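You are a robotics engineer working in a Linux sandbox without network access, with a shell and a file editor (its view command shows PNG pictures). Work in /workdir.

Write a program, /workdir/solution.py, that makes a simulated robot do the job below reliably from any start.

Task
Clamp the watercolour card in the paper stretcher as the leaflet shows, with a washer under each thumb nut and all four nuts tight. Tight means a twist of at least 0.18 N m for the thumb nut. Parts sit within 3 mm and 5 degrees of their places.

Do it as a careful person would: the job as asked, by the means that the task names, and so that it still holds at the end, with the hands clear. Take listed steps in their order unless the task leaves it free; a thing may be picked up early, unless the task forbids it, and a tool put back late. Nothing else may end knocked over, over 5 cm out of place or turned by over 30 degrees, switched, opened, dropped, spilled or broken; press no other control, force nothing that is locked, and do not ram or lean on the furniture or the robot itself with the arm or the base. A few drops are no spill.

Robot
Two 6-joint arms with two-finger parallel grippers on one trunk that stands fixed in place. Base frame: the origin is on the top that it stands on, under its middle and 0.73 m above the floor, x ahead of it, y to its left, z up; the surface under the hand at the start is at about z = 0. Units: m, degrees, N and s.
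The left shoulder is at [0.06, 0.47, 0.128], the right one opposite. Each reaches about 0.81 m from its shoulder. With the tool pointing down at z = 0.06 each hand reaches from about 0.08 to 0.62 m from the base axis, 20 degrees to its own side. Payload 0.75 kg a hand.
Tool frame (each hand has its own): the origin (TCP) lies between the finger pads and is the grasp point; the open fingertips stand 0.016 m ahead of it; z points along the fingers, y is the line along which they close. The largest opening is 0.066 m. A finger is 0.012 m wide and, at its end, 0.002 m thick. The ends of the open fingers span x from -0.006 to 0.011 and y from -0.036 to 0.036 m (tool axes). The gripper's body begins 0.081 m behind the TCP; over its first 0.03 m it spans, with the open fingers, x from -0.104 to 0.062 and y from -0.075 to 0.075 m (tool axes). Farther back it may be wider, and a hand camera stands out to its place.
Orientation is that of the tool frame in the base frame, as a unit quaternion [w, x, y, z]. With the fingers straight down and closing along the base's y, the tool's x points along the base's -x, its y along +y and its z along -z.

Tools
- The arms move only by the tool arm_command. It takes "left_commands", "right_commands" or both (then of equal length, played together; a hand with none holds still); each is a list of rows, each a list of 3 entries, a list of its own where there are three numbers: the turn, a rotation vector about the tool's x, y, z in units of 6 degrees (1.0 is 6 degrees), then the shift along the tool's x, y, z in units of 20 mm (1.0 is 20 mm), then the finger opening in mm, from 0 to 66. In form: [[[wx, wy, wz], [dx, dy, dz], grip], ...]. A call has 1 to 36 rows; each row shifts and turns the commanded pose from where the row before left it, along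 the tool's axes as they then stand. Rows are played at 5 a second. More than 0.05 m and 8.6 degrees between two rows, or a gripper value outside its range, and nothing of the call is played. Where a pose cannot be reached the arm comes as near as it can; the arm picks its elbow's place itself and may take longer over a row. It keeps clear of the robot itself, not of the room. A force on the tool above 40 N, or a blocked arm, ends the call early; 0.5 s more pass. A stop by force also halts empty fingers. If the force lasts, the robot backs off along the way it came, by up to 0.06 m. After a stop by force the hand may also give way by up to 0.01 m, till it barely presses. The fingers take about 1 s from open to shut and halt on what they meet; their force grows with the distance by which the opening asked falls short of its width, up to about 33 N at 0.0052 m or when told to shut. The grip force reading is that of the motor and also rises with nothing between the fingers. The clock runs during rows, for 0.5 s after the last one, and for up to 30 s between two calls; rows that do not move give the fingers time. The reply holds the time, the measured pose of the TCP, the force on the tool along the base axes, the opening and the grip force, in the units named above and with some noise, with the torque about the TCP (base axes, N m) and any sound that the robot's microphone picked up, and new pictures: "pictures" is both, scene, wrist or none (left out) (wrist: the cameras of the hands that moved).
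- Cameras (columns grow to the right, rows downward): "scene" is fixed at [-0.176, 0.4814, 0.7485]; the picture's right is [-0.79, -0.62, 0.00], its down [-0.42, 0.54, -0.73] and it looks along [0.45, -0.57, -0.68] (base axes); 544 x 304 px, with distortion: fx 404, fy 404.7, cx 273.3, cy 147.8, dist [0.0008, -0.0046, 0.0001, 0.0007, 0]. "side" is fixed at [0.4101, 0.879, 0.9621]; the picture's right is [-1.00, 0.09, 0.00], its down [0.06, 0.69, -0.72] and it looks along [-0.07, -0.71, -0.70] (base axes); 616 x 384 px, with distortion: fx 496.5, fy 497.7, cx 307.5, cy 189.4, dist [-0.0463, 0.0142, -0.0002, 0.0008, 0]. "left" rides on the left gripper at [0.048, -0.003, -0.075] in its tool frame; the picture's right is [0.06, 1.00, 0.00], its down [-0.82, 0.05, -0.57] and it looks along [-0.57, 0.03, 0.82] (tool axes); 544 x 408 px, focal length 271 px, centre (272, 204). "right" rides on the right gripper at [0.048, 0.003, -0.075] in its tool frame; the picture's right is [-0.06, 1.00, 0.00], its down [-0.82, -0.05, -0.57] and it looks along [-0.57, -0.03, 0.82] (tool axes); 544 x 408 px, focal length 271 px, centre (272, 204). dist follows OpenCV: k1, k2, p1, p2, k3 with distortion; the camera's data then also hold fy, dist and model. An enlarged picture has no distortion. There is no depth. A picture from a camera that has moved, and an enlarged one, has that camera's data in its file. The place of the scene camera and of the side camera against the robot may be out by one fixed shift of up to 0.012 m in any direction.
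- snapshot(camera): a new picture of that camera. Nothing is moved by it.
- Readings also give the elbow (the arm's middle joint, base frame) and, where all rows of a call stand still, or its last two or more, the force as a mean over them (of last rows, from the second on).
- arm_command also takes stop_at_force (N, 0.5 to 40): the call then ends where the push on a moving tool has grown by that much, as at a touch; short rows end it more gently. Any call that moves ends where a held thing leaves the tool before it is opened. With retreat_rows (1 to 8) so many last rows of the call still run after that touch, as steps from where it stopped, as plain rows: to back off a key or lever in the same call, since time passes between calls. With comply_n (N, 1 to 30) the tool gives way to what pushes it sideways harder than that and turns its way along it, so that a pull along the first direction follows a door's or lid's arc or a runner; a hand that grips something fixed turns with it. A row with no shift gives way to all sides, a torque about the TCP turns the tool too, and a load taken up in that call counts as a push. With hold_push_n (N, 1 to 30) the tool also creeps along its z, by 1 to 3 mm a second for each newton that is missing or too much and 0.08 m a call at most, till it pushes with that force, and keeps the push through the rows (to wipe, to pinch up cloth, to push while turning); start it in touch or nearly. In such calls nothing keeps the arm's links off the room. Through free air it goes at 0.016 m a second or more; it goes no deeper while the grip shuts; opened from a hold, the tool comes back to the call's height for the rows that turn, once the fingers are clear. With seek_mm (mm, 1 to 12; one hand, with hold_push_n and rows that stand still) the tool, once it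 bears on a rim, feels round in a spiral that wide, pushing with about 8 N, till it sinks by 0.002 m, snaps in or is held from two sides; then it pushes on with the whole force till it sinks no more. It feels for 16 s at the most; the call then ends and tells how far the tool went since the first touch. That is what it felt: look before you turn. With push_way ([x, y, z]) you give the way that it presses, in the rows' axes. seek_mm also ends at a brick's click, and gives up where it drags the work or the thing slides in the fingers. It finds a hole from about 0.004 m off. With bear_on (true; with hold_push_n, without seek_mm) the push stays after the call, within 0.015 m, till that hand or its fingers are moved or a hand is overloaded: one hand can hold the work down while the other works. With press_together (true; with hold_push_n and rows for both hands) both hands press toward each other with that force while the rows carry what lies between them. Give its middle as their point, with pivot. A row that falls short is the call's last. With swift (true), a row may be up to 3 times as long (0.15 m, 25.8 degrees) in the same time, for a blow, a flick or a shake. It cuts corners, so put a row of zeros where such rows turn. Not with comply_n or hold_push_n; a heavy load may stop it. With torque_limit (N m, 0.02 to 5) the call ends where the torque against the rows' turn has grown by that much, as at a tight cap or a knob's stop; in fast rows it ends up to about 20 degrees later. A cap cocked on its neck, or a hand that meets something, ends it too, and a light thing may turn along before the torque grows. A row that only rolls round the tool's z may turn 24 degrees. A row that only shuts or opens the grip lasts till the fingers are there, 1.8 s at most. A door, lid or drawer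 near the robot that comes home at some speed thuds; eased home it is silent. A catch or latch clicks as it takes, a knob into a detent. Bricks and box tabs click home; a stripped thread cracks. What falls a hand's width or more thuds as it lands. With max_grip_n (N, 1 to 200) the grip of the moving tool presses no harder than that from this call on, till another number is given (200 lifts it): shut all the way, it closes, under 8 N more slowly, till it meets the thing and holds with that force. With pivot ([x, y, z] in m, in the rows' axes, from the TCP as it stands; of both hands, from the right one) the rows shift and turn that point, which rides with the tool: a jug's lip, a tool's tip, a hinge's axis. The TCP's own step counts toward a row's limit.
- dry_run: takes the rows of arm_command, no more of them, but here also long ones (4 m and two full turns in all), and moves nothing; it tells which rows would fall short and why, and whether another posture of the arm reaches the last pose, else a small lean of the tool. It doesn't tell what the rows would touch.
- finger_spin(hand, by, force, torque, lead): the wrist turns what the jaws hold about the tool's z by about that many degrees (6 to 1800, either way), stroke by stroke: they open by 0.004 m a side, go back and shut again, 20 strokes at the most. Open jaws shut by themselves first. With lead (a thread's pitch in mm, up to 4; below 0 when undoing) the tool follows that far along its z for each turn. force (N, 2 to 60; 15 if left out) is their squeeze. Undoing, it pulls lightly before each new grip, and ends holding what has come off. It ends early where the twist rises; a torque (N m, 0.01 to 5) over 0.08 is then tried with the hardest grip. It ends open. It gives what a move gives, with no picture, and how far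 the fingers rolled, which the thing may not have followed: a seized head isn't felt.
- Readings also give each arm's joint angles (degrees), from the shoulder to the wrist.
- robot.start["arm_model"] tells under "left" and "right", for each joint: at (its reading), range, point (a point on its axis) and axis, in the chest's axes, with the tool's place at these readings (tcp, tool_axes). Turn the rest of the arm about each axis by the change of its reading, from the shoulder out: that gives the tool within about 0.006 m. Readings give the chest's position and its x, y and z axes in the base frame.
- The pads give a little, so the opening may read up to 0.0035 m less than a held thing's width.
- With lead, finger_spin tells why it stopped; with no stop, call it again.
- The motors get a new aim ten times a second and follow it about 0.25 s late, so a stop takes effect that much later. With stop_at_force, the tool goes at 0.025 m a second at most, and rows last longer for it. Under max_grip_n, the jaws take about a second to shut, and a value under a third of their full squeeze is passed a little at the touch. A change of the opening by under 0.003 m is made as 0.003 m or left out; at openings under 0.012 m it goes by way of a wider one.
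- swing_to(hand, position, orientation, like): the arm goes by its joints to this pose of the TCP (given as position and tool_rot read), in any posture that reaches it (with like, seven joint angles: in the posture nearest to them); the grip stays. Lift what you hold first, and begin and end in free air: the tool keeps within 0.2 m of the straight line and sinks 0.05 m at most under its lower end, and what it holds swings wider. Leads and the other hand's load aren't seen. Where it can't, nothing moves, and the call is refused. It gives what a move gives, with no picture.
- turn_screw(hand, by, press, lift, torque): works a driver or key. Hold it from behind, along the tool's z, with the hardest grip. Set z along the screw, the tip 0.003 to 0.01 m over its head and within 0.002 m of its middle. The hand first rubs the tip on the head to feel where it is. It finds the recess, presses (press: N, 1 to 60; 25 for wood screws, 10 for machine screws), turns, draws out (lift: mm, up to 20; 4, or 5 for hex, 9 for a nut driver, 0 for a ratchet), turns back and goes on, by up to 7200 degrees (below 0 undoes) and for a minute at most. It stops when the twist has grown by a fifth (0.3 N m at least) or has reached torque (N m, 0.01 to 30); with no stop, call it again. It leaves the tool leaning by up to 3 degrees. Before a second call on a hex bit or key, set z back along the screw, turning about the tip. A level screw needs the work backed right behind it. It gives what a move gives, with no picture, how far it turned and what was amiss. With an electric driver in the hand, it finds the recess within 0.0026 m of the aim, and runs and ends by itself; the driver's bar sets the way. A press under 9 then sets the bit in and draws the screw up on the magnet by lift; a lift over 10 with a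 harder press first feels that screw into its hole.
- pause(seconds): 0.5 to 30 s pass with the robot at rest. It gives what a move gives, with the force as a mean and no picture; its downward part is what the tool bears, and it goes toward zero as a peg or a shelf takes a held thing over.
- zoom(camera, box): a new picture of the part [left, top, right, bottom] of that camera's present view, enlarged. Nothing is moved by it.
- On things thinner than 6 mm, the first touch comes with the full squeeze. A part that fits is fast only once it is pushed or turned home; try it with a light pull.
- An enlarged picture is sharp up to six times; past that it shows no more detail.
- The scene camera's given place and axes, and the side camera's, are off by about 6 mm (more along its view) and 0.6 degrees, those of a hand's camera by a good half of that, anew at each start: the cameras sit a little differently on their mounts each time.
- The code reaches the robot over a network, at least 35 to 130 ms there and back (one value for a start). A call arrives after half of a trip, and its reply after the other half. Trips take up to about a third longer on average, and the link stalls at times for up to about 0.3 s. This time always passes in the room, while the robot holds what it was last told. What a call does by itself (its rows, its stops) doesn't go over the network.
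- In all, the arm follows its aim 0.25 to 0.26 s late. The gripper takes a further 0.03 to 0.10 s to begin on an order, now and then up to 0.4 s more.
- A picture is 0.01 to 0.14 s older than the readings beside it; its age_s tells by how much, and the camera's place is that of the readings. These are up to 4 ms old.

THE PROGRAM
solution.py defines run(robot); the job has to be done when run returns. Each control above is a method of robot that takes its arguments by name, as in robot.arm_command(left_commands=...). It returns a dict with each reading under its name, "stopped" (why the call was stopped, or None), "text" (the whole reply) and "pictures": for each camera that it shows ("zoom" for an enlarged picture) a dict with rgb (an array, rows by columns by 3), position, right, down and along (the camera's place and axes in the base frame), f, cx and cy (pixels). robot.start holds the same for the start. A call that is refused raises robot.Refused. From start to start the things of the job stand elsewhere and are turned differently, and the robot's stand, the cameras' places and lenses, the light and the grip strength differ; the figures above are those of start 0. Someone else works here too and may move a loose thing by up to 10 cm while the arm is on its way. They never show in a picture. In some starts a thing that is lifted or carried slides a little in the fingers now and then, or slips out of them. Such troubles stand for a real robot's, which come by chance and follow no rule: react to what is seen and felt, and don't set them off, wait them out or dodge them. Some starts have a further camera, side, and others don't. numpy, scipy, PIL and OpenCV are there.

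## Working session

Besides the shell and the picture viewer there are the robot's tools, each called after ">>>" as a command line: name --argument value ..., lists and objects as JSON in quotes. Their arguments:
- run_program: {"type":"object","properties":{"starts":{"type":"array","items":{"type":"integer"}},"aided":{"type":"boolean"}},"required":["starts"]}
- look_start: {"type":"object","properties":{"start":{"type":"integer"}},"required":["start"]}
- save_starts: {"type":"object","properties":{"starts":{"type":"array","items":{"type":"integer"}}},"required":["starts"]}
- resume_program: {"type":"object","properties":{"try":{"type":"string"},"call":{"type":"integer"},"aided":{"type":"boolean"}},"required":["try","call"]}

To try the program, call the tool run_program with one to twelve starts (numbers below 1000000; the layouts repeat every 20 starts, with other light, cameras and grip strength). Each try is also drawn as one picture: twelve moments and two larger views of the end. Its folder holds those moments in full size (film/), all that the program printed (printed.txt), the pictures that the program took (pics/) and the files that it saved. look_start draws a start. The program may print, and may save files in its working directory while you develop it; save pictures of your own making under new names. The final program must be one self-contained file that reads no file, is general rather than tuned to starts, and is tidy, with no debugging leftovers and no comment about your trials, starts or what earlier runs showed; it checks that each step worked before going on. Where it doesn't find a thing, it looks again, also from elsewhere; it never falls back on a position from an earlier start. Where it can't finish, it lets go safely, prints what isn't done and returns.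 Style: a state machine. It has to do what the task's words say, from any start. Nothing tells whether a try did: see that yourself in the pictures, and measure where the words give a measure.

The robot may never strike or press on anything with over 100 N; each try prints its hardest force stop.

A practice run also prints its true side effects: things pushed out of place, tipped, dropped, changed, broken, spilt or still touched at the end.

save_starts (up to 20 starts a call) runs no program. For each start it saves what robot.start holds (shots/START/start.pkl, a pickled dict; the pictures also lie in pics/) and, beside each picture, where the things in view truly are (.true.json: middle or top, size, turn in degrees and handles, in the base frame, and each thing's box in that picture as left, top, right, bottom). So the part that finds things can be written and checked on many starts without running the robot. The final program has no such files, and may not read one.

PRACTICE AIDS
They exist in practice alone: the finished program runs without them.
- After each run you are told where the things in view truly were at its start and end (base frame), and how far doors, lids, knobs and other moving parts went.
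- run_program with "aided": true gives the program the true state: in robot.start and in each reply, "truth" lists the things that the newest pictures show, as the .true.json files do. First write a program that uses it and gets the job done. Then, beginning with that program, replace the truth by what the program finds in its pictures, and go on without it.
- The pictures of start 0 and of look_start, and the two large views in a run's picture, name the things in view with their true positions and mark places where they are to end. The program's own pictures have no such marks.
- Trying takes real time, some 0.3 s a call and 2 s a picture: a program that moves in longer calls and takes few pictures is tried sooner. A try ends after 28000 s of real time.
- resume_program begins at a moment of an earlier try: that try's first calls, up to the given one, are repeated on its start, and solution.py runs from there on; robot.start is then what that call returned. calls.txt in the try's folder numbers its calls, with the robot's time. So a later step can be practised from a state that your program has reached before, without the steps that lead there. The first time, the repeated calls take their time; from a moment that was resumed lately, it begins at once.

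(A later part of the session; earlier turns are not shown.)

```bash
cd /workdir && cat dev/src/70_cell.py dev/src/72_eyes.py
```

```text
# ---------------------------------------------------------------- both arms at the work top

class Cell:
    """The two arms and what is known about the things before them."""

    def __init__(self, robot):
        self.robot = robot
        self.left, self.right = self.arms = Arm(robot, "left"), Arm(robot, "right")
        self.base = self.home = None
        self.base_shape, self.hand_shape = base_shape(), hand_shape()
        self.room = self.fixed = [solid(np.eye(4), (2, 2, 0.1))]
        self.parts = []
        self.chance, self.restless = np.random.default_rng(0), 0

    def place_base(self, base):
        """Takes note of where the base stands, and with it the parts that are seated on it."""
        for part in self.parts:
            if part.seat is not None:
                part.place = base @ inverse(self.base) @ part.place
        self.base, self.fixed = base, self.room + base_solids(base)

    def add(self, part):
        """Lists a part; a card or washer found well above the board rests on a stand."""
        self.parts.append(part)
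        height = part.place[2, 3] - self.base[2, 3] + BASE_TOP
        if part.kind in (CARD, WASHER) and not self.on_base(part) and height > BOARD_TOP + 0.006:
            half = (CARD_HALF[0] + 0.006, CARD_HALF[1] - 0.039) if part.kind is CARD else (0.004, 0.004)
            self.room.append(solid(part.place @ pose(-(0.02 + part.kind.half[2]) * UP), (*half, 0.019)))
            self.place_base(self.base)

    def on_base(self, part):
        return (np.abs(apply(inverse(self.base), part.place[:3, 3])[:2]) < BASE_HALF).all()

    def free_seats(self, kind):
        taken = [part.seat for part in self.parts if part.kind is kind]
        return [seat for seat in range(len(kind.seats)) if seat not in taken]

    def seat_place(self, part, seat):
        """A seat's pose, turned as the part nearly is."""
        return max(self.base @ part.kind.seats[seat] @ part.kind.twins, key=lambda place: place[:3, 0] @ part.place[:3, 0])

    def seat_under(self, part):
        """The free seat on which a part lies, or None. The card need only lie flat between the studs."""
        kind = part.kind
        sideways, height = {CARD: (0.03, 0.005), NUT: (0.004, THREAD_LENGTH + SEATED)}.get(kind, (0.004, SEATED))
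        for seat in self.free_seats(kind):
            off = np.abs(apply(part.place, kind.cloud) - apply(self.seat_place(part, seat), kind.cloud))
            if off[:, :2].max() < sideways and off[:, 2].max() < height:
                return seat
        return None

    def whim(self):
        """A chance cost, so that a step that has failed is tried another way."""
        return self.chance.uniform(0, self.restless)

    def holder(self, part):
        return next((arm for arm in self.arms if arm.part is part), None)

    def lying(self, without=None):
        return [part for part in self.parts if part is not without and not self.holder(part)]

    def solids(self, without=None):
        return self.fixed + [part.kind.solid(part.place) for part in self.lying(without)]

    def screens(self, without=None, viewer=None):
        """The shapes that may hide a part from a camera."""
        return ([(self.base_shape, self.base)] + [(part.kind.shape, part.place) for part in self.lying(without)]
                + self.busy_hands(viewer))

    def busy_hands(self, viewer=None):
        return [(self.hand_shape, arm.tool) for arm in self.arms if arm.part and arm is not viewer]

    def other(self, arm):
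        return self.left if arm is self.right else self.right

    def obstacles(self, arm):
        """All that an arm has to keep clear of; the other arm counts while it holds a part."""
        other = self.other(arm)
        return self.solids() + (other.solids() + [other.part.kind.solid(other.tool @ other.grip)] if other.part else [])

    def room_for(self, arm, tool, solids=None):
        """How far a hand in this pose, and what it holds, stay from everything else."""
        points, pads = hand_cloud(round(max(arm.opening, arm.gap), 3))
        if arm.part:
            load = apply(arm.grip, arm.part.kind.cloud)
            points, pads = np.r_[points, load], np.r_[pads, np.zeros(len(load))]
        return clearance(solids or self.obstacles(arm), apply(tool, points), pads)

    def route(self, arm, goal):
        """A path of joints to the goal that climbs over whatever lies between."""
        solids = self.obstacles(arm)
        ends = [arm.tool, arm.calibration.tool(goal)]
        rooms = np.array([self.room_for(arm, end, solids) - 0.002 for end in ends])
        least = min(0, arm.chain.room(np.array([arm.joints, goal])).min()) - 0.5

        def clear(joints, wanted):
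            tool = arm.calibration.tool(joints)
            away = np.array([np.linalg.norm(difference(tool, end) * (0.1, 0.1, 0.1, 1, 1, 1)) for end in ends])
            return (arm.chain.room(joints) >= least
                    and self.room_for(arm, tool, solids) >= min(wanted, *(rooms + 10 * (wanted - 0.008) * away)))

        lifts = [np.radians(degrees) * np.array(way) for degrees in (0, 3, 6, 10, 15, 22, 30)
                 for way in ((0, -1, 0, 0, 1, 0), (0, 0.2, -1.4, 0, 1.2, 0))][1:]
        detours = np.radians(self.chance.normal((0, -4, -8, 0, 12, 0), (8, 8, 12, 8, 12, 20), (200, 2, 6)))
        for wanted, lift in [*product((0.03, 0.015, 0.008), lifts), *product([0.008], detours)]:
            stops = np.clip(np.array([arm.joints, goal]) + lift, *arm.chain.limits.T) if lift.any() else []
            stops = [arm.joints, *stops, goal]
            path = [joints for pair in zip(stops, stops[1:]) for joints in arm.steps(*pair)]
            if all(clear((before + after) / 2, wanted) and clear(after, wanted)
                   for before, after in zip([arm.joints] + path, path)):
                return path
        raise Trouble(f"there is no free way for the {arm.name} arm")

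    def travel(self, arm, goal, **options):
        """Takes an arm to the given joints, once the other one is out of its way."""
        if not self.other(arm).part:
            self.park(self.other(arm))
        self.go(arm, goal, **options)

    def go(self, arm, goal, **options):
        if not arm.anchored:
            arm.anchor()
        arm.bias = np.zeros(6)
        if arm.follow(self.route(arm, goal), **options):
            raise Trouble(f"the {arm.name} arm was stopped on its way")

    def park(self, arm):
        goal = arm.chain.solve(pose(np.r_[arm.chain.shoulder[:2] + (0.24, -0.04 * arm.chain.side), 0.24], leaning(0)))
        if np.abs(goal - arm.joints).max() > 0.1:
            self.go(arm, goal, rest=0)

    def viewpoints(self, arm, point, distance, pitches=(-35, -15, 5, 25, 45)):
        """Joints, tool poses and lines of sight with which the hand's camera looks at a point."""
        for yaw, pitch in product(range(-180, 180, 20), pitches):
            tool = arm.aimed(leaning(yaw, pitch), point, -0.4, distance)
            joints = arm.solve(tool, 3)
            if joints is not None:
                yield joints, tool, point - apply(tool, arm.calibration.eye()[:3, 3])

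    def viewpoint(self, arm, points, distance, unlike=(), screens=()):
        """The joints for a clear view of some points, from another side than the given sights; or None."""
        middle, options = points.mean(0), []
        for joints, tool, sight in self.viewpoints(arm, middle, distance):
            cost = (100 * (1 - arm.sees(tool, points).mean()) + 0.4 * abs(angle_between(sight, -UP) - 25)
                    + sum(max(0, 50 - angle_between(sight, other)) for other in unlike)
                    + 0.1 * arm.effort(joints) + 2 * self.whim())
            options.append((cost, joints, tool, middle - sight))
        best = (np.inf, None)
        for cost, joints, tool, eye in sorted(options, key=lambda option: option[0]):
            if cost < best[0] and self.room_for(arm, tool) > 0.015:
                hidden = [shape.hides(apply(inverse(at), eye), apply(inverse(at), points)) for shape, at in screens]
                best = min(best, (cost + 100 * np.any(hidden, 0).mean(), joints), key=lambda option: option[0])
        return best[1]

    def colour_cast(self, arm, shot):
        """By how much the base and the board round it are too red and too blue in a hand's picture."""
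        view = arm.view(shot)
        top = np.array([(x, y, 0) for x in np.linspace(-0.09, 0.09, 15) for y in np.linspace(-0.12, 0.12, 15)])
        round_it = top[(np.abs(top[:, :2]) > (0.075, 0.11)).any(1)] * (1.65, 1.4, 1) + (BOARD_TOP - BASE_TOP) * UP
        casts = []
        for points, proper in ((top, WOOD_TINT), (round_it, BOARD_TINT)):
            pixels = view.project(apply(self.base, points))
            shown = view.sample(view.image, pixels[None])[0, view.shows(pixels)] / arm.gains
            if len(shown) > 20:
                casts.append(np.median(tints(shown), 0) - proper)
        return casts

    def sight_base(self, arm, shot):
        """The base in a hand's picture as a sighting, or None."""
        view, calibration = arm.view(shot), arm.calibration
        doubt = calibration.doubt(shot[1], self.base) + spread(0.3, 0.001)

        def rating(fit):
            return fit.support * overlap(view, self.base_shape, fit.place) ** 2 * (fit.count > 60)

        fit = Fit([view], self.base_shape, self.base, 4 * doubt, (5, 3, 3))
        for step in np.random.default_rng(0).multivariate_normal(np.zeros(6), doubt + spread(1, 0.003), 10):
            if rating(fit) > 0.8:
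                break
            guess = slide_onto(view, self.base_shape, moved(self.base, step), 54)
            other = Fit([view], self.base_shape, guess, 4 * doubt + spread(2, 0.006), (24, 16, 10, 5, 3, 3))
            fit = max(fit, other, key=rating)
        return calibration.sighting(shot[1], self.base, view.camera, fit) if rating(fit) > 0.7 else None

    def sight_fingers(self, arm, shot):
        view = View(shot[0], arm.gains, arm.calibration.eye())
        fit = Fit([view], fingers_shape(shot[2]), np.eye(4), spread(1, 0.004), (16, 8, 4, 3))
        return arm.calibration.sighting(None, np.eye(4), view.camera, fit) if fit.support > 0.6 else None

    def calibration_postures(self, arm, count):
        """Postures that look at the base and differ as much as they can, a plain one first."""
        postures = []
        for yaw, pitch, roll, distance in product(range(0, 360, 20), (-25, -5, 15), (-20, 0, 20), (0.24, 0.31)):
            tool = arm.aimed(leaning(yaw, pitch, roll), self.base[:3, 3], -0.3, distance)
            joints = arm.solve(tool, 5)
            if joints is not None and self.room_for(arm, tool) > 0.045:
                postures.append(joints)
        chosen = [self.viewpoint(arm, apply(self.base, self.base_shape.points), 0.36)]
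        while len(chosen) < count:
            apart = np.linalg.norm((np.array(postures)[:, None] - chosen) * (3, 2, 2, 1.5, 1.5, 0.7), axis=2)
            chosen.append(postures[np.argmax(apart.min(1) + [0.02 * self.whim() for _ in postures])])
        return chosen[:1] + sorted(chosen[1:], key=lambda joints: joints[5])

    def calibrate(self, arm):
        """Looks at the base from many postures, which have to agree. Returns the shots."""
        shots, sightings, casts = [], [], []
        arm.calibration = Calibration(arm.chain, arm.calibration.lens)
        for joints in self.calibration_postures(arm, 10):
            self.travel(arm, joints, look=True, rest=2)
            shots.append(arm.shot())
            casts += self.colour_cast(arm, shots[-1])
            arm.gains = gains_against(np.median(casts, 0)) if casts else arm.gains
            sightings += filter(None, [self.sight_base(arm, shots[-1])])
            arm.calibration.learn(sightings)
        for _ in range(2):
            bases = list(filter(None, (self.sight_base(arm, shot) for shot in shots)))
            fingers = list(filter(None, (self.sight_fingers(arm, shot) for shot in shots[::3])))
            arm.sightings = bases + fingers
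            arm.calibration.learn(arm.sightings)
        if sum(arm.calibration.miss(sighting) < 3 for sighting in bases) < 7 or not fingers:
            raise Trouble(f"the {arm.name} hand's camera cannot make out the stretcher's base")
        return shots


# ---------------------------------------------------------------- keeping track of the parts

class Lookout:
    """Finds the parts with the hands' cameras and keeps the cell's list of them true."""

    def __init__(self, cell):
        self.cell = cell

    def allowed(self, kind, without=None):
        """A test for the places where a part of this kind may yet turn up; on top of a seated part is one."""
        cell = self.cell
        taken = [part for part in cell.lying(without) if part.kind is not CARD or kind is CARD]

        def test(points):
            x, y, _ = np.moveaxis(apply(inverse(cell.base), points), -1, 0)
            free = (x > -0.29) & (x < BOARD_HALF[0] + 0.03) & (y > -WALL) & (y < np.where(x < -0.17, 0.5, 0.42))
            for arm in cell.arms:
                free &= np.linalg.norm(points[..., :2] - arm.chain.shoulder[:2], axis=-1) > 0.1
            for part in taken:
                local = apply(inverse(levelled(part.place)), points)
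                beside = (np.abs(local[..., :2]) > part.kind.size[:2] + 0.009 * (kind is WASHER)).any(-1)
                free &= beside | (part.done & (local[..., 2] > part.kind.half[2]))
            return free
        return test

    def finds(self, kind, views, without=None, **window):
        """Good fits of unlisted parts of this kind: on the work top, then on the bars that are home."""
        cell, allowed = self.cell, self.allowed(kind, without)
        plans = [Plan(views, 0.04 if kind is CARD else 0.02, **window)]
        if any(part.done for part in cell.parts if part.kind is LONG_BAR):
            plans.append(Plan(views, BASE_TOP + BAR_THICK + kind.half[2], cell.base[:2, 3], np.add(BASE_HALF, 0.03)))
        return (fit for plan in plans for fit in search(kind, plan, allowed, cell.screens(without))
                if fit.rating > 0.6 and allowed(fit.place[:3, 3]))

    def missing(self, kind):
        return len(kind.seats) - sum(part.kind is kind for part in self.cell.parts)

    def gather(self, views):
        """Adds to the list what the views show of the parts that are missing from it."""
        for kind in (CARD, LONG_BAR, SHORT_BAR, NUT, WASHER):
            fits = self.finds(kind, views) if self.missing(kind) else ()
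            for fit in sorted(fits, key=lambda fit: -fit.rating):
                say('   candidate', kind.name, '%.2f %.2f' % (fit.rating, fit.weakest), fit.place[:3, 3] * 1000)
                if self.missing(kind) and (fit.weakest > 0.25 or fit.rating > 0.7) and self.allowed(kind)(fit.place[:3, 3]):
                    self.cell.add(Part(kind, tidied(kind, fit.place)))

    def survey(self, views=()):
        """Looks over the whole work top, and once more from elsewhere if a part is still missing."""
        cell, views = self.cell, list(views)
        spots = apply(cell.base, [(x, y, -0.02) for x in np.arange(-0.28, 0.19, 0.02) for y in np.arange(-0.57, 0.5, 0.02)])
        spots = spots[self.allowed(CARD)(spots) | (np.abs(apply(inverse(cell.base), spots)[:, 1]) < 0.4)]

        def cover(shown, eye):
            sight = eye - spots
            return shown * (sight[:, 2] / np.linalg.norm(sight, axis=1)) ** 3

        covered = sum(cover(view.shows(view.project(spots)), view.camera[:3, 3]) for view in views)
        for wanted in (0.6, 1.8):
            for arm in sorted(cell.arms, key=lambda arm: abs(arm.tool[1, 3])):
                mine = spots[:, 1] * arm.chain.side > -0.02
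                options = [(joints, cover(arm.sees(tool, spots), point - sight))
                           for point in spots[mine][::53] for joints, tool, sight in cell.viewpoints(arm, point, 0.35, (0, 20))
                           if cell.room_for(arm, tool, cell.fixed) > 0.06]
                for _ in range(6):
                    gains = [np.minimum(gain, np.maximum(wanted - covered, 0))[mine].sum() for _, gain in options]
                    best = np.argmax([gain * (1 - arm.effort(joints) / 400) for gain, (joints, _) in zip(gains, options)])
                    if gains[best] < 4:
                        break
                    joints, gain = options.pop(best)
                    arm.opening = WIDE_OPEN
                    cell.travel(arm, joints, look=True)
                    views.append(arm.view())
                    covered = covered + gain
            self.gather(views)
            if not any(self.missing(kind) for kind in KINDS):
                return

    def views_of(self, arm, points, distance, screens=(), unlike=()):
        """Views of some points from two sides, as far as the arm can get them, and unlike some earlier views."""
        views = []
        for _ in range(2):
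            sights = [points.mean(0) - view.camera[:3, 3] for view in (*unlike, *views)]
            options = (self.cell.viewpoint(arm, points, distance * factor, sights, screens) for factor in (1, 1.3, 1.7))
            joints = next((joints for joints in options if joints is not None), None)
            if joints is not None:
                arm.opening = WIDE_OPEN
                self.cell.travel(arm, joints, look=True)
                views.append(arm.view())
        return views

    def close_views(self, arm, part, place, unlike=()):
        return self.views_of(arm, apply(place, part.kind.cloud), part.kind.distance, self.cell.screens(part), unlike)

    def confirm(self, arm, part):
        """Makes sure from the hand's newest picture that a part is still there, and corrects its place.

        An edge of the card may not show against pale things, so the others have to do at a second go.
        """
        fit = rated_fit(part.kind, [arm.view()], part.place, spread(0.7, [0.002, 0.002, 0.001]), (8, 5, 3),
                        self.cell.screens(part, arm))
        say('   check', part.kind.name, '%.2f %.2f' % (fit.rating, fit.weakest), mm(difference(fit.place, part.place)), true(arm, part=part, place=fit.place))
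        pinned = fit.weakest > 0.1 or (part.kind is CARD and part.setbacks)
        if fit.rating < (0.33 if part.kind.radius else 0.5) or not pinned:
            raise Trouble(f"the {part.kind.name} has been moved")
        part.place = shifted(part.place, fit.place[:3, 3] - part.place[:3, 3])

    def check_grip(self, arm, keep=True):
        """Sees how the held part sits in the fingers. A passing strain is not kept as its grip.

        This camera looks along a bar, so it is left to the other one to tell how far that has slid.
        A washer is tried at several tilts; shadows easily make it look rounder than it is, but not flatter.
        """
        kind, tool, view = arm.part.kind, arm.tool, arm.view()
        degrees = {NUT: (3, 10, 3), WASHER: (1, 1, 3)}.get(kind, (2, 3, 1))
        play = spread(degrees, (0.003, 0.0005, 0.003), arm.grip[:3, 3], TIP * UP)
        if not kind.radius:
            along = np.r_[0, 0, 0, arm.grip[:3, 0]] / 0.00003
            play = np.linalg.inv(np.linalg.inv(play) + np.outer(along, along))
        axes, fits = np.kron(np.eye(2), tool[:3, :3]), []
        for tilt in (0, 10, 20, 32, -10, -20) if kind is WASHER else [0]:
            guess = tool @ moved(arm.grip, np.radians([0, tilt, 0, 0, 0, 0]))
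            fit = rated_fit(kind, [view], guess, axes @ play @ axes.T, (14, 8, 4, 3))
            fits.append((max(0.003 * tilt, -0.012 * tilt) - fit.support, fit))
        _, fit = cheapest(fits)
        say('   grip', kind.name, '%.2f %.2f %.2f' % (fit.rating, fit.support, fit.weakest), mm(difference(inverse(tool) @ fit.place, arm.grip)), 'gap %.1f' % (1000 * arm.gap))
        if (fit.rating < 0.45 and fit.support < 0.6) or abs(arm.gap - arm.width) > 0.004:
            raise Trouble(f"the {kind.name} is not where it should be in the fingers")
        arm.part.place = fit.place
        if keep:
            arm.grip = inverse(tool) @ fit.place

    def sees_stud(self, arm):
        """Whether a stud stands out in front of the held washer in the hand's newest picture; it is far the brighter."""
        view, place = arm.view(), arm.part.place
        sight = unit(apply(inverse(place), view.camera[:3, 3]))
        behind = -sight * (1, 1, 0) * min(0.005 / sight[2], 0.0045 / np.hypot(*sight[:2]))
        rim = WASHER.cloud[1::2] * (1, 1, 0)
        top = place @ pose(WASHER_THICK / 2 * UP)
        stud, face = (np.median(view.sample(view.image[..., 1], view.project(apply(top, points))[None])) + 5
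                      for points in (behind + 0.13 * rim, 0.7 * rim))
        say('   stud %.2f' % (stud / face))
        return stud > 1.6 * face

    def measure(self, arm):
        """The other hand looks where the held bar and the base are. Returns whether it saw the bar.

        The bar's height and lean are already well known from its own hand's camera.
        """
        cell, part, helper = self.cell, arm.part, self.cell.other(arm)
        arm.relax(look=True)
        views = self.close_views(helper, part, arm.tool @ arm.grip)
        arm.play([], look=True)
        part.place = arm.tool @ arm.grip
        axes = np.kron(np.eye(2), part.place[:3, :3])
        doubt = axes @ spread((1, 1, 0.5), (0.006, 0.0015, 0.0007)) @ axes.T
        fit = rated_fit(part.kind, views, part.place, doubt, (24, 14, 8, 5, 3), cell.screens(part))
        say('   measured %.2f %.2f' % (fit.rating, fit.weakest), len(views), mm(difference(fit.place, part.place)), true(arm, place=fit.place))
        if fit.rating > 0.55:
            part.place, arm.grip = fit.place, inverse(arm.tool) @ fit.place
            self.track_base(views)
        cell.park(helper)
        return fit.rating > 0.55

    def fit_base(self, views, guess, doubt, reaches, viewer=None):
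        """A fit of the base together with the bars that are home on it."""
        cell = self.cell
        bars = [part for part in cell.parts if part.done and part.kind in (LONG_BAR, SHORT_BAR)]
        others = [(part.kind.shape, part.place) for part in cell.parts if part not in bars] + cell.busy_hands(viewer)
        riders = [(bar.kind.shape, bar.kind.seats[bar.seat]) for bar in bars]
        return Fit(views, cell.base_shape, guess, doubt, reaches, others, riders)

    def track_base(self, views, viewer=None):
        """Follows the base, which has some play between its cleats."""
        doubt = spread((0.01, 0.01, 0.5), (0.0015, 0.0015, 0.0001))
        fit = self.fit_base(views, self.cell.base, doubt, (10, 6, 4, 3), viewer)
        say('   base %.2f %.2f' % (fit.support, fit.weakest), fit.count, mm(difference(fit.place, self.cell.base)))
        if fit.support > 0.5:
            self.cell.place_base(fit.place)

    def refind_base(self, arm):
        """Looks at the whole base from two sides, in case it has been pushed out of its cleats."""
        cell, doubt = self.cell, spread((0.01, 0.01, 3), (0.01, 0.01, 0.0001))
        views = self.views_of(arm, apply(cell.base, cell.base_shape.points[::4]), 0.36)
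        steps = [np.zeros(6), *cell.chance.multivariate_normal(np.zeros(6), doubt, 8)]
        fit = max((self.fit_base(views, moved(cell.base, step), doubt, (18, 10, 5, 3)) for step in steps),
                  key=lambda fit: fit.support + fit.weakest)
        say('   refound base %.2f %.2f' % (fit.support, fit.weakest), fit.count, mm(difference(fit.place, cell.base)))
        if fit.support > 0.55 and fit.weakest > 0.3:
            cell.place_base(fit.place)

    def follow_nut(self, arm, nut):
        """Finds a nut on its stud in the hand's newest picture; the base may have given way."""
        view = arm.view()
        fit = max((rated_fit(NUT, [view], guess, spread(0.5, 0.003), (14, 8, 4, 3))
                   for guess in (nut.place, slide_onto(view, NUT.shape, nut.place, 30))), key=lambda fit: fit.rating)
        say('      nut %.2f' % fit.rating, 1000 * apply(inverse(arm.tool), fit.place[:3, 3]), true(arm, part=nut, place=fit.place))
        if fit.rating < 0.6:
            raise Trouble("a thumb nut is not between the fingers")
        nut.place = shifted(nut.place, fit.place[:3, 3] - nut.place[:3, 3])

    def seat_miss(self, arm, part):
        """How far the corners of a part on a seat are from their places, in the base's axes; None if it is not there."""
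        cell, kind, views = self.cell, part.kind, []
        for _ in range(2):
            views = self.close_views(arm, part, cell.base @ kind.seats[part.seat], views)
            self.track_base(views)
            goal = cell.seat_place(part, part.seat)
            guess = part.place if kind is CARD else shifted(goal, (kind is NUT and not part.tight) * THREAD_LENGTH * UP)
            doubt = spread((1, 1, 3), (0.005, 0.005, 0.001)) if kind is CARD else spread((3, 3, 0.5), (0.001, 0.001, 0.004))
            fit = rated_fit(kind, views, guess, doubt, (12, 7, 4, 3), cell.screens(part))
            say('   seated? %.2f %.2f' % (fit.rating, fit.weakest), len(views), mm(difference(fit.place, goal)), true(arm, part=part, place=fit.place))
            if fit.rating > 0.55:
                part.place = fit.place
                return (apply(fit.place, kind.cloud) - apply(goal, kind.cloud)) @ cell.base[:3, :3]
        return None

    def inspect(self, arm, part):
        """Takes a close look at a part from two sides; follows it if it has been moved."""
        cell, kind, views = self.cell, part.kind, []
        for _ in range(3):
            views = self.close_views(arm, part, part.place, views)
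            if not views:
                break
            fit = identify(kind, views, levelled(part.place), cell.screens(part))
            alone = [rated_fit(kind, [view], fit.place, spread(0.5, 0.0007), (3,), cell.screens(part)).rating for view in views]
            say('   inspect',kind.name,fit.place[:3,3]*1000,'tilt %.0f'%angle_between(fit.place[:3,2],UP),'%.2f'%fit.rating,np.array(alone))
            if fit.rating > 0.68 and alone[-1] > 0.55:
                part.place = tidied(kind, fit.place)
                sunk = -clearance(cell.fixed[:2], apply(part.place, kind.cloud))
                part.place = shifted(part.place, np.clip(sunk, 0, 0.0015) * UP)
                return
            window = {"middle": part.place[:2, 3], "reach": [0.13 + kind.size.max()] * 2}
            fit = next(self.finds(kind, views[-1:], part, **window), None)
            if fit is None:
                break
            part.place = fit.place
        cell.parts.remove(part)
        raise Trouble(f"a {kind.name} is not where it was seen")
```

```bash
cd /workdir && cat dev/src/75_plan.py dev/src/80_hands.py
```

```text
# ---------------------------------------------------------------- choosing arms and grips

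def way_out(tool):
    """The steepest way up that runs along the pads; straight back if they lie nearly level, or high in the air."""
    roll, height = tool[..., 2:3, 1], tool[..., 2:3, 3]
    upward = (UP - roll * tool[..., :3, 1]) / np.sqrt(1.0001 - roll ** 2)
    return np.where((np.abs(roll) < 0.65) & (height < 0.14), upward, -tool[..., :3, 2])


def tidied(kind, place):
    """A measured pose without the slight lean that is only noise; round parts get a level y axis."""
    axis = place[:3, 2] * (np.sign(place[2, 2]) if kind is WASHER else 1)
    level = 7 if kind.radius else 2.5
    for upright in (UP, -UP):
        axis = upright if angle_between(axis, upright) < level else axis
    if not kind.radius:
        return pose(place[:3, 3], swing(place[:3, 2], axis) @ place[:3, :3])
    return pose(place[:3, 3], about(UP, heading(axis)) @ about(LEFT, angle_between(axis, UP)))


def cheapest(options, default=None):
    return min(options, key=lambda option: option[0], default=default)


class Move:
    """One arm takes a part in one grip and brings it to a goal: a seat, a place to rest, or the other hand."""

    def __init__(self, cost, arm, grip, twin, goal, seat=None, aloft=False):
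        self.cost, self.arm, self.grip, self.twin = cost, arm, grip, twin
        self.goal, self.seat, self.aloft = goal, seat, aloft


class Planner:
    """Finds the least awkward way to get a part to a free seat, or to a place on the way there."""

    RELAY = 20

    def __init__(self, cell):
        self.cell = cell

    def hold(self, arm, kind, place, grip, solids, limit=np.inf, rise=HOVER, lowest=-0.6):
        """The cost and the twin of the best pose in which an arm has a part at a place; inf if none beats the limit."""
        tools = place @ kind.twins @ inverse(grip.place)
        best = (np.inf, None)
        if tools[:, 2, 2].min() > lowest:
            return best
        above = tools.copy()
        above[:, :3, 3] += rise * way_out(tools)
        costs = np.array([1, 0.5]) @ arm.strain(np.r_[tools, above]).reshape(2, -1)
        costs += np.where(tools[:, 2, 2] > lowest, np.inf, 6 * np.arccos(-0.9999 * tools[:, 2, 2]) + 20 * abs(tools[:, 2, 1]))
        points, pads = hand_cloud(round(grip.width + FINGER_ROOM, 3))
        for index in np.argsort(costs):
            if costs[index] >= min(limit, best[0] - 2):
                break
            hand, way = apply(tools[index], points), way_out(tools[index])
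            if clearance(solids, hand + 0.002 * (kind is WASHER) * way, pads) > 0.0002:
                tight = ramp(clearance(solids, hand + 0.007 * way, pads), 0.005, 0)
                best = cheapest([best, (costs[index] + 12 * tight, kind.twins[index])])
        return best

    def seat_goals(self, kind):
        """Where a part is let go at each free seat."""
        return [(0, shifted(self.cell.base @ kind.seats[seat], kind.drop * UP), seat) for seat in self.cell.free_seats(kind)]

    def carry(self, part, goals, grips, limit=np.inf):
        """The best move to one of the goals, which are given as (cost, place, seat); or None."""
        kind, solids, best = part.kind, self.cell.solids(part), None
        giver = self.cell.holder(part)
        around = {"solids": solids + giver.solids(), "lowest": 0.5} if giver else {"solids": solids}
        for grip, arm in product(grips, self.cell.arms):
            if arm is not giver and goals and grip.cost + goals[0][0] < limit:
                taking, twin = self.hold(arm, kind, part.place, grip, limit=limit - grip.cost - goals[0][0], **around)
                for cost, goal, seat in goals:
                    cost += grip.cost + taking + self.cell.whim()
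                    if cost < limit:
                        cost += self.hold(arm, kind, goal, grip, solids, limit - cost)[0]
                    if cost < limit:
                        best, limit = Move(cost, arm, grip, twin, goal, seat), cost
        return best

    def seating_grips(self, part, arm, grips):
        """Those of the grips in which an arm can seat a part, as (cost, arm, grip), the best first."""
        solids, goals = self.cell.solids(part), self.seat_goals(part.kind)
        options = [(grip.cost + min(self.hold(arm, part.kind, goal, grip, solids)[0] for _, goal, _ in goals), arm, grip)
                   for grip in grips]
        return sorted((option for option in options if option[0] < np.inf), key=lambda option: option[0])

    def rests(self, part, stances, onward, count=24):
        """The best free and flat places to lay a part in some stance, for one of (cost, arm, grip) to follow."""
        cell, kind, solids, spots, goals = self.cell, part.kind, self.cell.solids(part), [], []
        for x, y, (level, cost) in product(np.arange(-0.225, 0.12, 0.03), np.arange(-0.3, 0.36, 0.02),
                                           ((BOARD_TOP, 0), (0, 3))):
            spot = apply(cell.base, (x, y, level - BASE_TOP))
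            if clearance(solids, spot[None] + 0.03 * UP) > 0.024 and clearance(cell.fixed, spot[None] - 0.002 * UP) < 0:
                spots.append((cost + 20 * np.linalg.norm(spot - part.place[:3, 3]), spot))
        for (cost, spot), stance in product(sorted(spots, key=lambda option: option[0]), stances):
            axes, cost = cell.base[:3, :3] @ stance, cost + self.RELAY
            place = pose(spot - (kind.cloud @ axes.T)[:, 2].min() * UP, axes)
            worst = further = goals[count - 1][0] - cost if len(goals) >= count else np.inf
            for extra, arm, grip in onward:
                if extra < further:
                    further = min(further, extra + self.hold(arm, kind, place, grip, solids, further - extra)[0])
            outline = (kind.cloud * (1 + 0.005 / kind.size)) @ axes.T * (1, 1, 0) + spot
            if (further < worst and clearance(solids, outline + 0.013 * UP) > 0.012
                    and all(clearance(cell.fixed, point[None]) < 0 for point in outline[::6] - 0.002 * UP)):
                goals.append((cost + further, shifted(place, 0.0015 * UP), None))
                goals.sort(key=lambda goal: goal[0])
        return goals[:count]

    def meeting(self, part):
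        """A move that holds a bar out in the air, so that the other hand can take it by another face."""
        cell, kind, pairs = self.cell, part.kind, []
        points, pads = hand_cloud(round(BAR_WIDTH + FINGER_ROOM, 3))
        for giver in cell.arms:
            takes = [(grip.cost, grip, *self.hold(giver, kind, part.place, grip, cell.solids(part))) for grip in kind.grips]
            takes = sorted((take for take in takes if take[2] < np.inf), key=lambda take: take[0] + take[2])
            puts = self.seating_grips(part, cell.other(giver), kind.grips)
            for (own, first, taking, twin), (putting, _, second), other in product(takes[:40], puts[:40], kind.twins):
                tools = inverse(first.place), other @ inverse(second.place)
                if clearance(hand_solids(tools[0]), apply(tools[1], points), pads) > 0.012:
                    pairs.append((own + taking + putting, giver, first, twin, tools))
        best = None
        for cost, giver, grip, twin, tools in sorted(pairs, key=lambda pair: pair[0])[:20]:
            for y, yaw, roll in product((-0.05, 0, 0.05), range(0, 360, 45), range(0, 360, 45)):
                place = pose((cell.base[0, 3] - 0.03, y, 0.18), about(UP, yaw) @ about(AHEAD, roll))
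                hands = [(arm, place @ tool) for arm, tool in zip((giver, cell.other(giver)), tools)]
                if all(tool[2, 2] < 0.1 and tool[1, 2] * arm.chain.side < 0.1 for arm, tool in hands):
                    total = cost + sum(arm.strain(tool) for arm, tool in hands)
                    if total < (best.cost if best else np.inf):
                        best = Move(total, giver, grip, twin, place, aloft=True)
        return best

    def relay(self, part, stances, onward, limit=np.inf):
        """A move to a place of rest, if need be a far one. A nut may be let go a little askew, and then tips into its stance."""
        goals = self.rests(part, stances, onward)
        move = self.carry(part, goals, part.kind.grips, limit)
        if move or limit < np.inf:
            return move
        move = self.carry(part, self.rests(part, stances, onward, 120), part.kind.grips)
        if move or part.kind is not NUT:
            return move
        askew = [(cost, shifted(place @ pose(axes=axes), 0.002 * UP), None)
                 for cost, place, _ in goals[:8] for axes in tipped([(18, 8)])]
        return self.carry(part, askew, part.kind.grips)

    def clearings(self, part):
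        """Places close by, on the same level, where a part would have more room round it."""
        solids, goals = self.cell.solids(part), []
        outline = apply(part.place, part.kind.cloud)
        outline[:, 2] = outline[:, 2].min()
        least = min(0.003, clearance(solids, outline + 0.004 * UP) - 0.0005)
        for distance, yaw in product((0.015, 0.03, 0.045), range(0, 360, 30)):
            shift = distance * about(UP, yaw)[:, 0]
            if (all(clearance(solids, outline + share * shift + 0.004 * UP) > least for share in (0.25, 0.5, 0.75, 1))
                    and clearance(self.cell.fixed, outline.mean(0)[None] + shift - 0.003 * UP) < 0):
                room = clearance(solids, outline + shift + 0.024 * UP)
                goals.append((2000 * (0.024 - room) + 200 * distance, shifted(levelled(part.place), shift), None))
        return sorted(goals, key=lambda goal: goal[0])

    def dragging(self, part, goals):
        """A move that drags a part to one of the goals; its grip has the open fingertips just above the part."""
        top = (part.kind.cloud @ part.place[:3, :3].T)[:, 2].max() + 0.004
        part.place = levelled(part.place)
        grips = [Grip(pinched(leaning(yaw), top * UP, (TIP_MIDDLE, 0, TIP)), min(part.kind.half[0], 0.038))
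                 for yaw in (range(0, 180, 30) if part.kind is CARD else [90])]
        return self.carry(part, goals, grips)

    def plan(self, part):
        """The next move of a bar, washer or nut.

        A nut can only be seated when held nearly along its axis. It is turned over by way of its side;
        where it lies too cramped for that, it is first moved as it is.
        """
        kind = part.kind
        seating = [grip for grip in kind.grips if grip.place[2, 2] < (-0.97 if kind is NUT else -0.5)]
        move = self.carry(part, self.seat_goals(kind), seating)
        if self.cell.holder(part) or (move and move.cost < self.RELAY + 20):
            return move
        onward = [option for arm in self.cell.arms for option in self.seating_grips(part, arm, seating[:40])[:3]]
        if part.place[2, 2] > -0.5:
            stances = [np.eye(3)] if kind.radius else [np.eye(3), about(UP, 90)]
            move = self.relay(part, stances, onward, move.cost - 5 if move else np.inf) or move
        if move or kind is WASHER:
            return move
        if kind is not NUT:
            return self.meeting(part)
        onward = [(0, arm, grip) for arm, grip in product(self.cell.arms, kind.grips)
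                  if abs(angle_between(grip.place[:3, 2], -UP) - 45) < 1 and grip.cost < 8]
        stances = [about(UP, yaw) @ about(LEFT, 90) for yaw in range(0, 360, 45)]
        move = self.relay(part, [axes for axes in stances if angle_between(axes[:, 2], part.place[:3, 2]) > 30], onward)
        if move or part.place[2, 2] > -0.5:
            return move
        return self.relay(part, [about(LEFT, 180)], [(0, arm, grip) for arm, grip in product(self.cell.arms, kind.grips)
                                                     if abs(angle_between(grip.place[:3, 2], UP) - 45) < 1])


# ---------------------------------------------------------------- taking and placing

class StudSearch:
    """A cloud of the ways in which the aim at the studs may be off; each dab that fails thins it out."""

    def __init__(self, mouths):
        self.steps = np.random.default_rng(0).normal(size=(400, 6)) * (0, 0, np.radians(0.3), 0.0009, 0.0009, 0)
        self.steps[0] = 0
        self.spots = (self.steps[:, None, 3:] + np.cross(self.steps[:, None, :3], mouths))[..., :2]
        self.weights = np.ones(len(self.steps))
        self.tried = False

    def chances(self, offsets):
        return 0.04 + 0.86 * ramp(np.linalg.norm(self.spots - offsets[:, :2], axis=2), 0.0013, 0.0004)

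    def learn(self, track, entered):
        """Takes in where the mouths were during a dab, and which of them went on."""
        chances = np.max([self.chances(offsets) for offsets in track], 0)
        self.weights *= np.where(entered, chances, 1 - chances).prod(1)
        self.tried = True

    def aim(self):
        return self.steps[np.argmax([self.weights @ self.chances(spot).prod(1) for spot in self.spots]) * self.tried]


class Handler:
    """The moves of a hand with a bar, a washer or a nut."""

    TIPS = np.array([TIP * UP])
    DABS = 15
    DABS_PER_LOOK = 5

    def __init__(self, cell, lookout, planner):
        self.cell, self.lookout, self.planner = cell, lookout, planner

    def take(self, part, move):
        """Takes a part from where it lies, or from the other hand. The fingertips keep off the card, which they would drag."""
        cell, arm, grip = self.cell, move.arm, move.grip
        giver = cell.holder(part)
        spare = 0.002 * (part.kind is WASHER and cell.on_base(part) and part.place[2, 3] < BASE_TOP + BAR_THICK / 2)

        def grasp(back=0.0):
            tool = part.place @ move.twin @ inverse(grip.place)
            return shifted(tool, (back + spare) * way_out(tool))

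        arm.opening = grip.width + FINGER_ROOM
        cell.travel(arm, arm.reach(grasp(HOVER)), look=True, rest=2)
        self.lookout.confirm(arm, part)
        arm.glide(grasp(0.012), look=True)
        arm.settle(grasp(0.012), self.TIPS, 0.0015, 0.003)
        self.lookout.confirm(arm, part)
        arm.glide(grasp(), free=False, look=True)
        arm.settle(grasp(), self.TIPS, 0.002, 0.0012, tries=4)
        say('   at grasp', mm(difference(arm.tool, grasp())), arm.force)
        self.lookout.confirm(arm, part)
        held = inverse(arm.tool) @ part.place @ move.twin
        arm.set_fingers(0.0)
        say('   shut gap %.1f' % (1000 * arm.gap))
        if not -0.004 < arm.gap - grip.width < 0.003:
            raise Trouble(f"the fingers missed the {part.kind.name}")
        if giver:
            self.release(giver)
        arm.part, arm.grip, arm.width = part, pose(held[:3, 3] * (1, 0, 1), grip.place[:3, :3]), grip.width
        over_base = cell.on_base(part) and not giver
        arm.rise((HOVER + 0.015 * over_base) * way_out(arm.tool), look=True, rest=2)
        self.lookout.check_grip(arm)
        say(true(arm, 'lifted'))

    def bring(self, arm, goal, rise):
        """Takes the held part to some height over a place. Returns the twin that suits the arm there."""
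        kind, grip = arm.part.kind, Grip(arm.grip, arm.width)
        for spare, solids in ((0.002, self.cell.solids()), (0.006, self.cell.solids()), (0.006, self.cell.fixed[:1])):
            _, twin = self.planner.hold(arm, kind, shifted(goal, spare * UP), grip, solids, rise=rise - spare)
            if twin is not None:
                self.cell.travel(arm, arm.reach(shifted(goal @ twin, rise * UP) @ inverse(arm.grip)), look=True, rest=2)
                return twin
        raise Trouble(f"the {kind.name} cannot be put there as it is held")

    def lower(self, arm, place, keep=False):
        """Moves the held part to a place. Returns where its mouths are then.

        A washer that lands on a stud tips in the fingers, so it counts as high as its raised edge.
        """
        arm.glide(place @ inverse(arm.grip), stride=0.005, free=False, look=True)
        self.lookout.check_grip(arm, keep)
        say('   lower', mm(difference(arm.part.place, place)), arm.force, true(arm, place=arm.part.place))
        kind, reached = arm.part.kind, arm.part.place
        return apply(reached, kind.mouths) + (kind is WASHER) * WASHER_RADIUS * np.hypot(*reached[:2, 2]) * UP

    def take_aim(self, arm, spot):
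        """Hovers over a spot of the base and looks. Returns where this hand's camera will see the part at that spot."""
        cell, part = self.cell, arm.part
        self.lower(arm, shifted(cell.base @ spot, 0.012 * UP), keep=True)
        if part.kind.radius or not self.lookout.measure(arm):
            self.lookout.track_base([arm.view()], arm)
            return cell.base @ spot
        measured = part.place
        self.lookout.check_grip(arm)
        return moved(cell.base @ spot, difference(part.place, measured) * (0, 0, 1, 1, 1, 0))

    def find_studs(self, arm, spot):
        """Dabs the held part down from the spot where its mouths are level with the studs' tips, till it goes on."""
        kind = arm.part.kind
        search = StudSearch(kind.mouths @ (self.cell.base @ spot)[:3, :3].T)
        for attempt in range(self.DABS):
            if attempt % self.DABS_PER_LOOK == 0:
                goal = self.take_aim(arm, spot)
                search.weights **= 0.5
            aim, tips = moved(goal, search.aim()), apply(goal, kind.mouths)
            say('   dab', attempt, mm(search.aim()))
            self.lower(arm, shifted(aim, 0.006 * UP), keep=True)
            over = shifted(aim, 0.003 * UP) @ inverse(arm.grip)
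            arm.glide(over, stride=0.005, look=True)
            arm.settle(over, apply(arm.grip, kind.mouths), 0.0005, 0.0012)
            say('   over', mm(difference(arm.tool, over)), arm.force)
            track = [apply(arm.tool @ arm.grip, kind.mouths) - tips]
            for depth, least in ((0.0035, 0.001), (0.0065, 0.0035), (0.011, 0.006))[:2 + (kind is WASHER)]:
                track.append(self.lower(arm, shifted(aim, -depth * UP)) - tips)
                if track[-1][:, 2].max() > -least:
                    search.learn(track, track[-1][:, 2] < -least - 0.001)
                    break
            else:
                if kind is not WASHER or self.lookout.sees_stud(arm) or arm.part.setbacks >= 2:
                    return aim
        raise Trouble(f"the {kind.name} does not go onto its stud")

    def thread_on(self, arm, seat):
        """Lowers the held part over its studs, as far as it slides.

        A long bar is drawn outward to make room for the short ones, before it comes down on the card.
        """
        cell, kind = self.cell, arm.part.kind
        home = kind.seats[seat]
        rise = STUD_HEIGHT - apply(home, kind.mouths)[0, 2]
        twin = self.bring(arm, cell.base @ home, rise + 0.012)
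        self.lookout.check_grip(arm)
        goal = shifted(self.find_studs(arm, shifted(home @ twin, rise * UP)), (kind.drop - rise) * UP)
        outward = unit((goal[:3, 3] - cell.base[:3, 3]) * (1, 1, 0))
        with suppress(Trouble):
            if kind is SHORT_BAR:
                self.ease_in(arm, goal, outward)
            elif kind is LONG_BAR:
                for out, height in ((0, 0.008), (0.0025, 0.006), (0.0025, 0.001)):
                    self.lower(arm, shifted(goal, out * outward + height * UP))
            else:
                self.lower(arm, goal)
        if arm.part:
            self.release(arm)

    def ease_in(self, arm, goal, outward):
        """Lowers a short bar past the long bars' steps. Where it catches, it is levelled and leant another way."""
        floor = apply(goal, SHORT_BAR.mouths)[0, 2]
        for along, out in ((0, 0.0015), (0.002, 0.002), (-0.002, 0.002), (0, 0.0035), (0.0035, 0.003), (-0.0035, 0.003)):
            aim = shifted(goal, along * goal[:3, 0] + out * outward)
            for _ in range(2):
                self.lower(arm, shifted(aim, (BAR_THICK / 2 + 0.003) * UP), keep=True)
            if self.lower(arm, aim)[:, 2].max() < floor + 0.004:
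                return

    def drag(self, part, goals):
        """Presses the open fingertips on a part and drags it to one of the goals."""
        move = self.planner.dragging(part, goals)
        if move is None:
            raise Trouble(f"neither hand can get at the {part.kind.name}")
        arm, above = move.arm, part.place @ move.twin @ inverse(move.grip.place)
        arm.opening = move.grip.width + FINGER_ROOM
        tips = np.array([(0, side * arm.opening / 2, TIP) for side in (-1, 1)])
        self.cell.travel(arm, arm.reach(shifted(above, HOVER * UP)))
        arm.glide(above, look=True)
        arm.settle(above, tips, 0.002)
        arm.glide(shifted(above, -0.009 * UP), stride=0.004, free=False, look=True)
        end = moved(arm.tool, np.r_[0, 0, difference(move.goal, part.place)[2:5], -0.004])
        say('   touch', mm(difference(arm.tool, above)), arm.force)
        arm.glide(end, stride=0.003, free=False, look=True)
        arm.settle(end, tips, 0.0008, 0.01, tries=4, push=2 * TOUCH)
        say('   dragged', mm(difference(arm.tool, end)), arm.force)
        part.place = move.goal
        arm.rise(HOVER * UP, rest=0)

    def put_down(self, arm, goal):
        twin = self.bring(arm, goal, HOVER)
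        with suppress(Trouble):
            self.lookout.check_grip(arm)
        if self.cell.room_for(arm, goal @ twin @ inverse(arm.grip)) < -0.003:
            raise Trouble(f"there is no room for the hand as it holds the {arm.part.kind.name}")
        for rise in (0.008, 0.0):
            tool = shifted(goal @ twin, rise * UP) @ inverse(arm.grip)
            arm.glide(tool, free=rise > 0, look=True)
            arm.settle(tool, self.TIPS, 0.003, 0.002, tries=2)
        say(true(arm, 'put down'))
        self.release(arm)

    def lay_aside(self, arm):
        """Lays the held part on a free spot, on the face that is turned away from the hand."""
        if arm.tool[2, 3] < 0.1:
            arm.rise(HOVER * UP, rest=0)
        back = -arm.grip[2, :3]
        face = np.sign(back) * (np.abs(back) == np.abs(back).max())
        stances = [about(UP, yaw) @ swing(face, UP) for yaw in range(0, 360, 90)]
        goals = self.planner.rests(arm.part, stances, [(0, arm, Grip(arm.grip, arm.width))])
        if not goals:
            raise Trouble(f"there is no room to lay the {arm.part.kind.name} down")
        self.put_down(arm, goals[0][1])

    def let_down(self, arm):
        """Lowers the held part where it is till the hand lags behind, and lets go of it."""
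        start = arm.tool
        height = apply(start @ arm.grip, arm.part.kind.cloud)[:, 2].min()
        with suppress(Trouble):
            for depth in np.arange(0.005, height + 0.005, 0.005):
                arm.glide(shifted(start, -depth * UP), free=False)
                if arm.tool[2, 3] > start[2, 3] - depth + 0.007:
                    break
        if arm.part:
            self.release(arm)

    def release(self, arm):
        arm.part.place, arm.part = arm.tool @ arm.grip, None
        arm.relax(rest=0)
        arm.set_fingers(arm.width + FINGER_ROOM)
        arm.rise(HOVER * way_out(arm.tool), rest=0)

    def withdraw(self, arm):
        """Lifts an empty hand out of the things, once its fingers are free of them."""
        if arm.tool[2, 3] < 0.11:
            if arm.opening == 0 and arm.gap > 0.002:
                arm.set_fingers(arm.gap + FINGER_ROOM)
            arm.rise(HOVER * way_out(arm.tool), rest=0)
```

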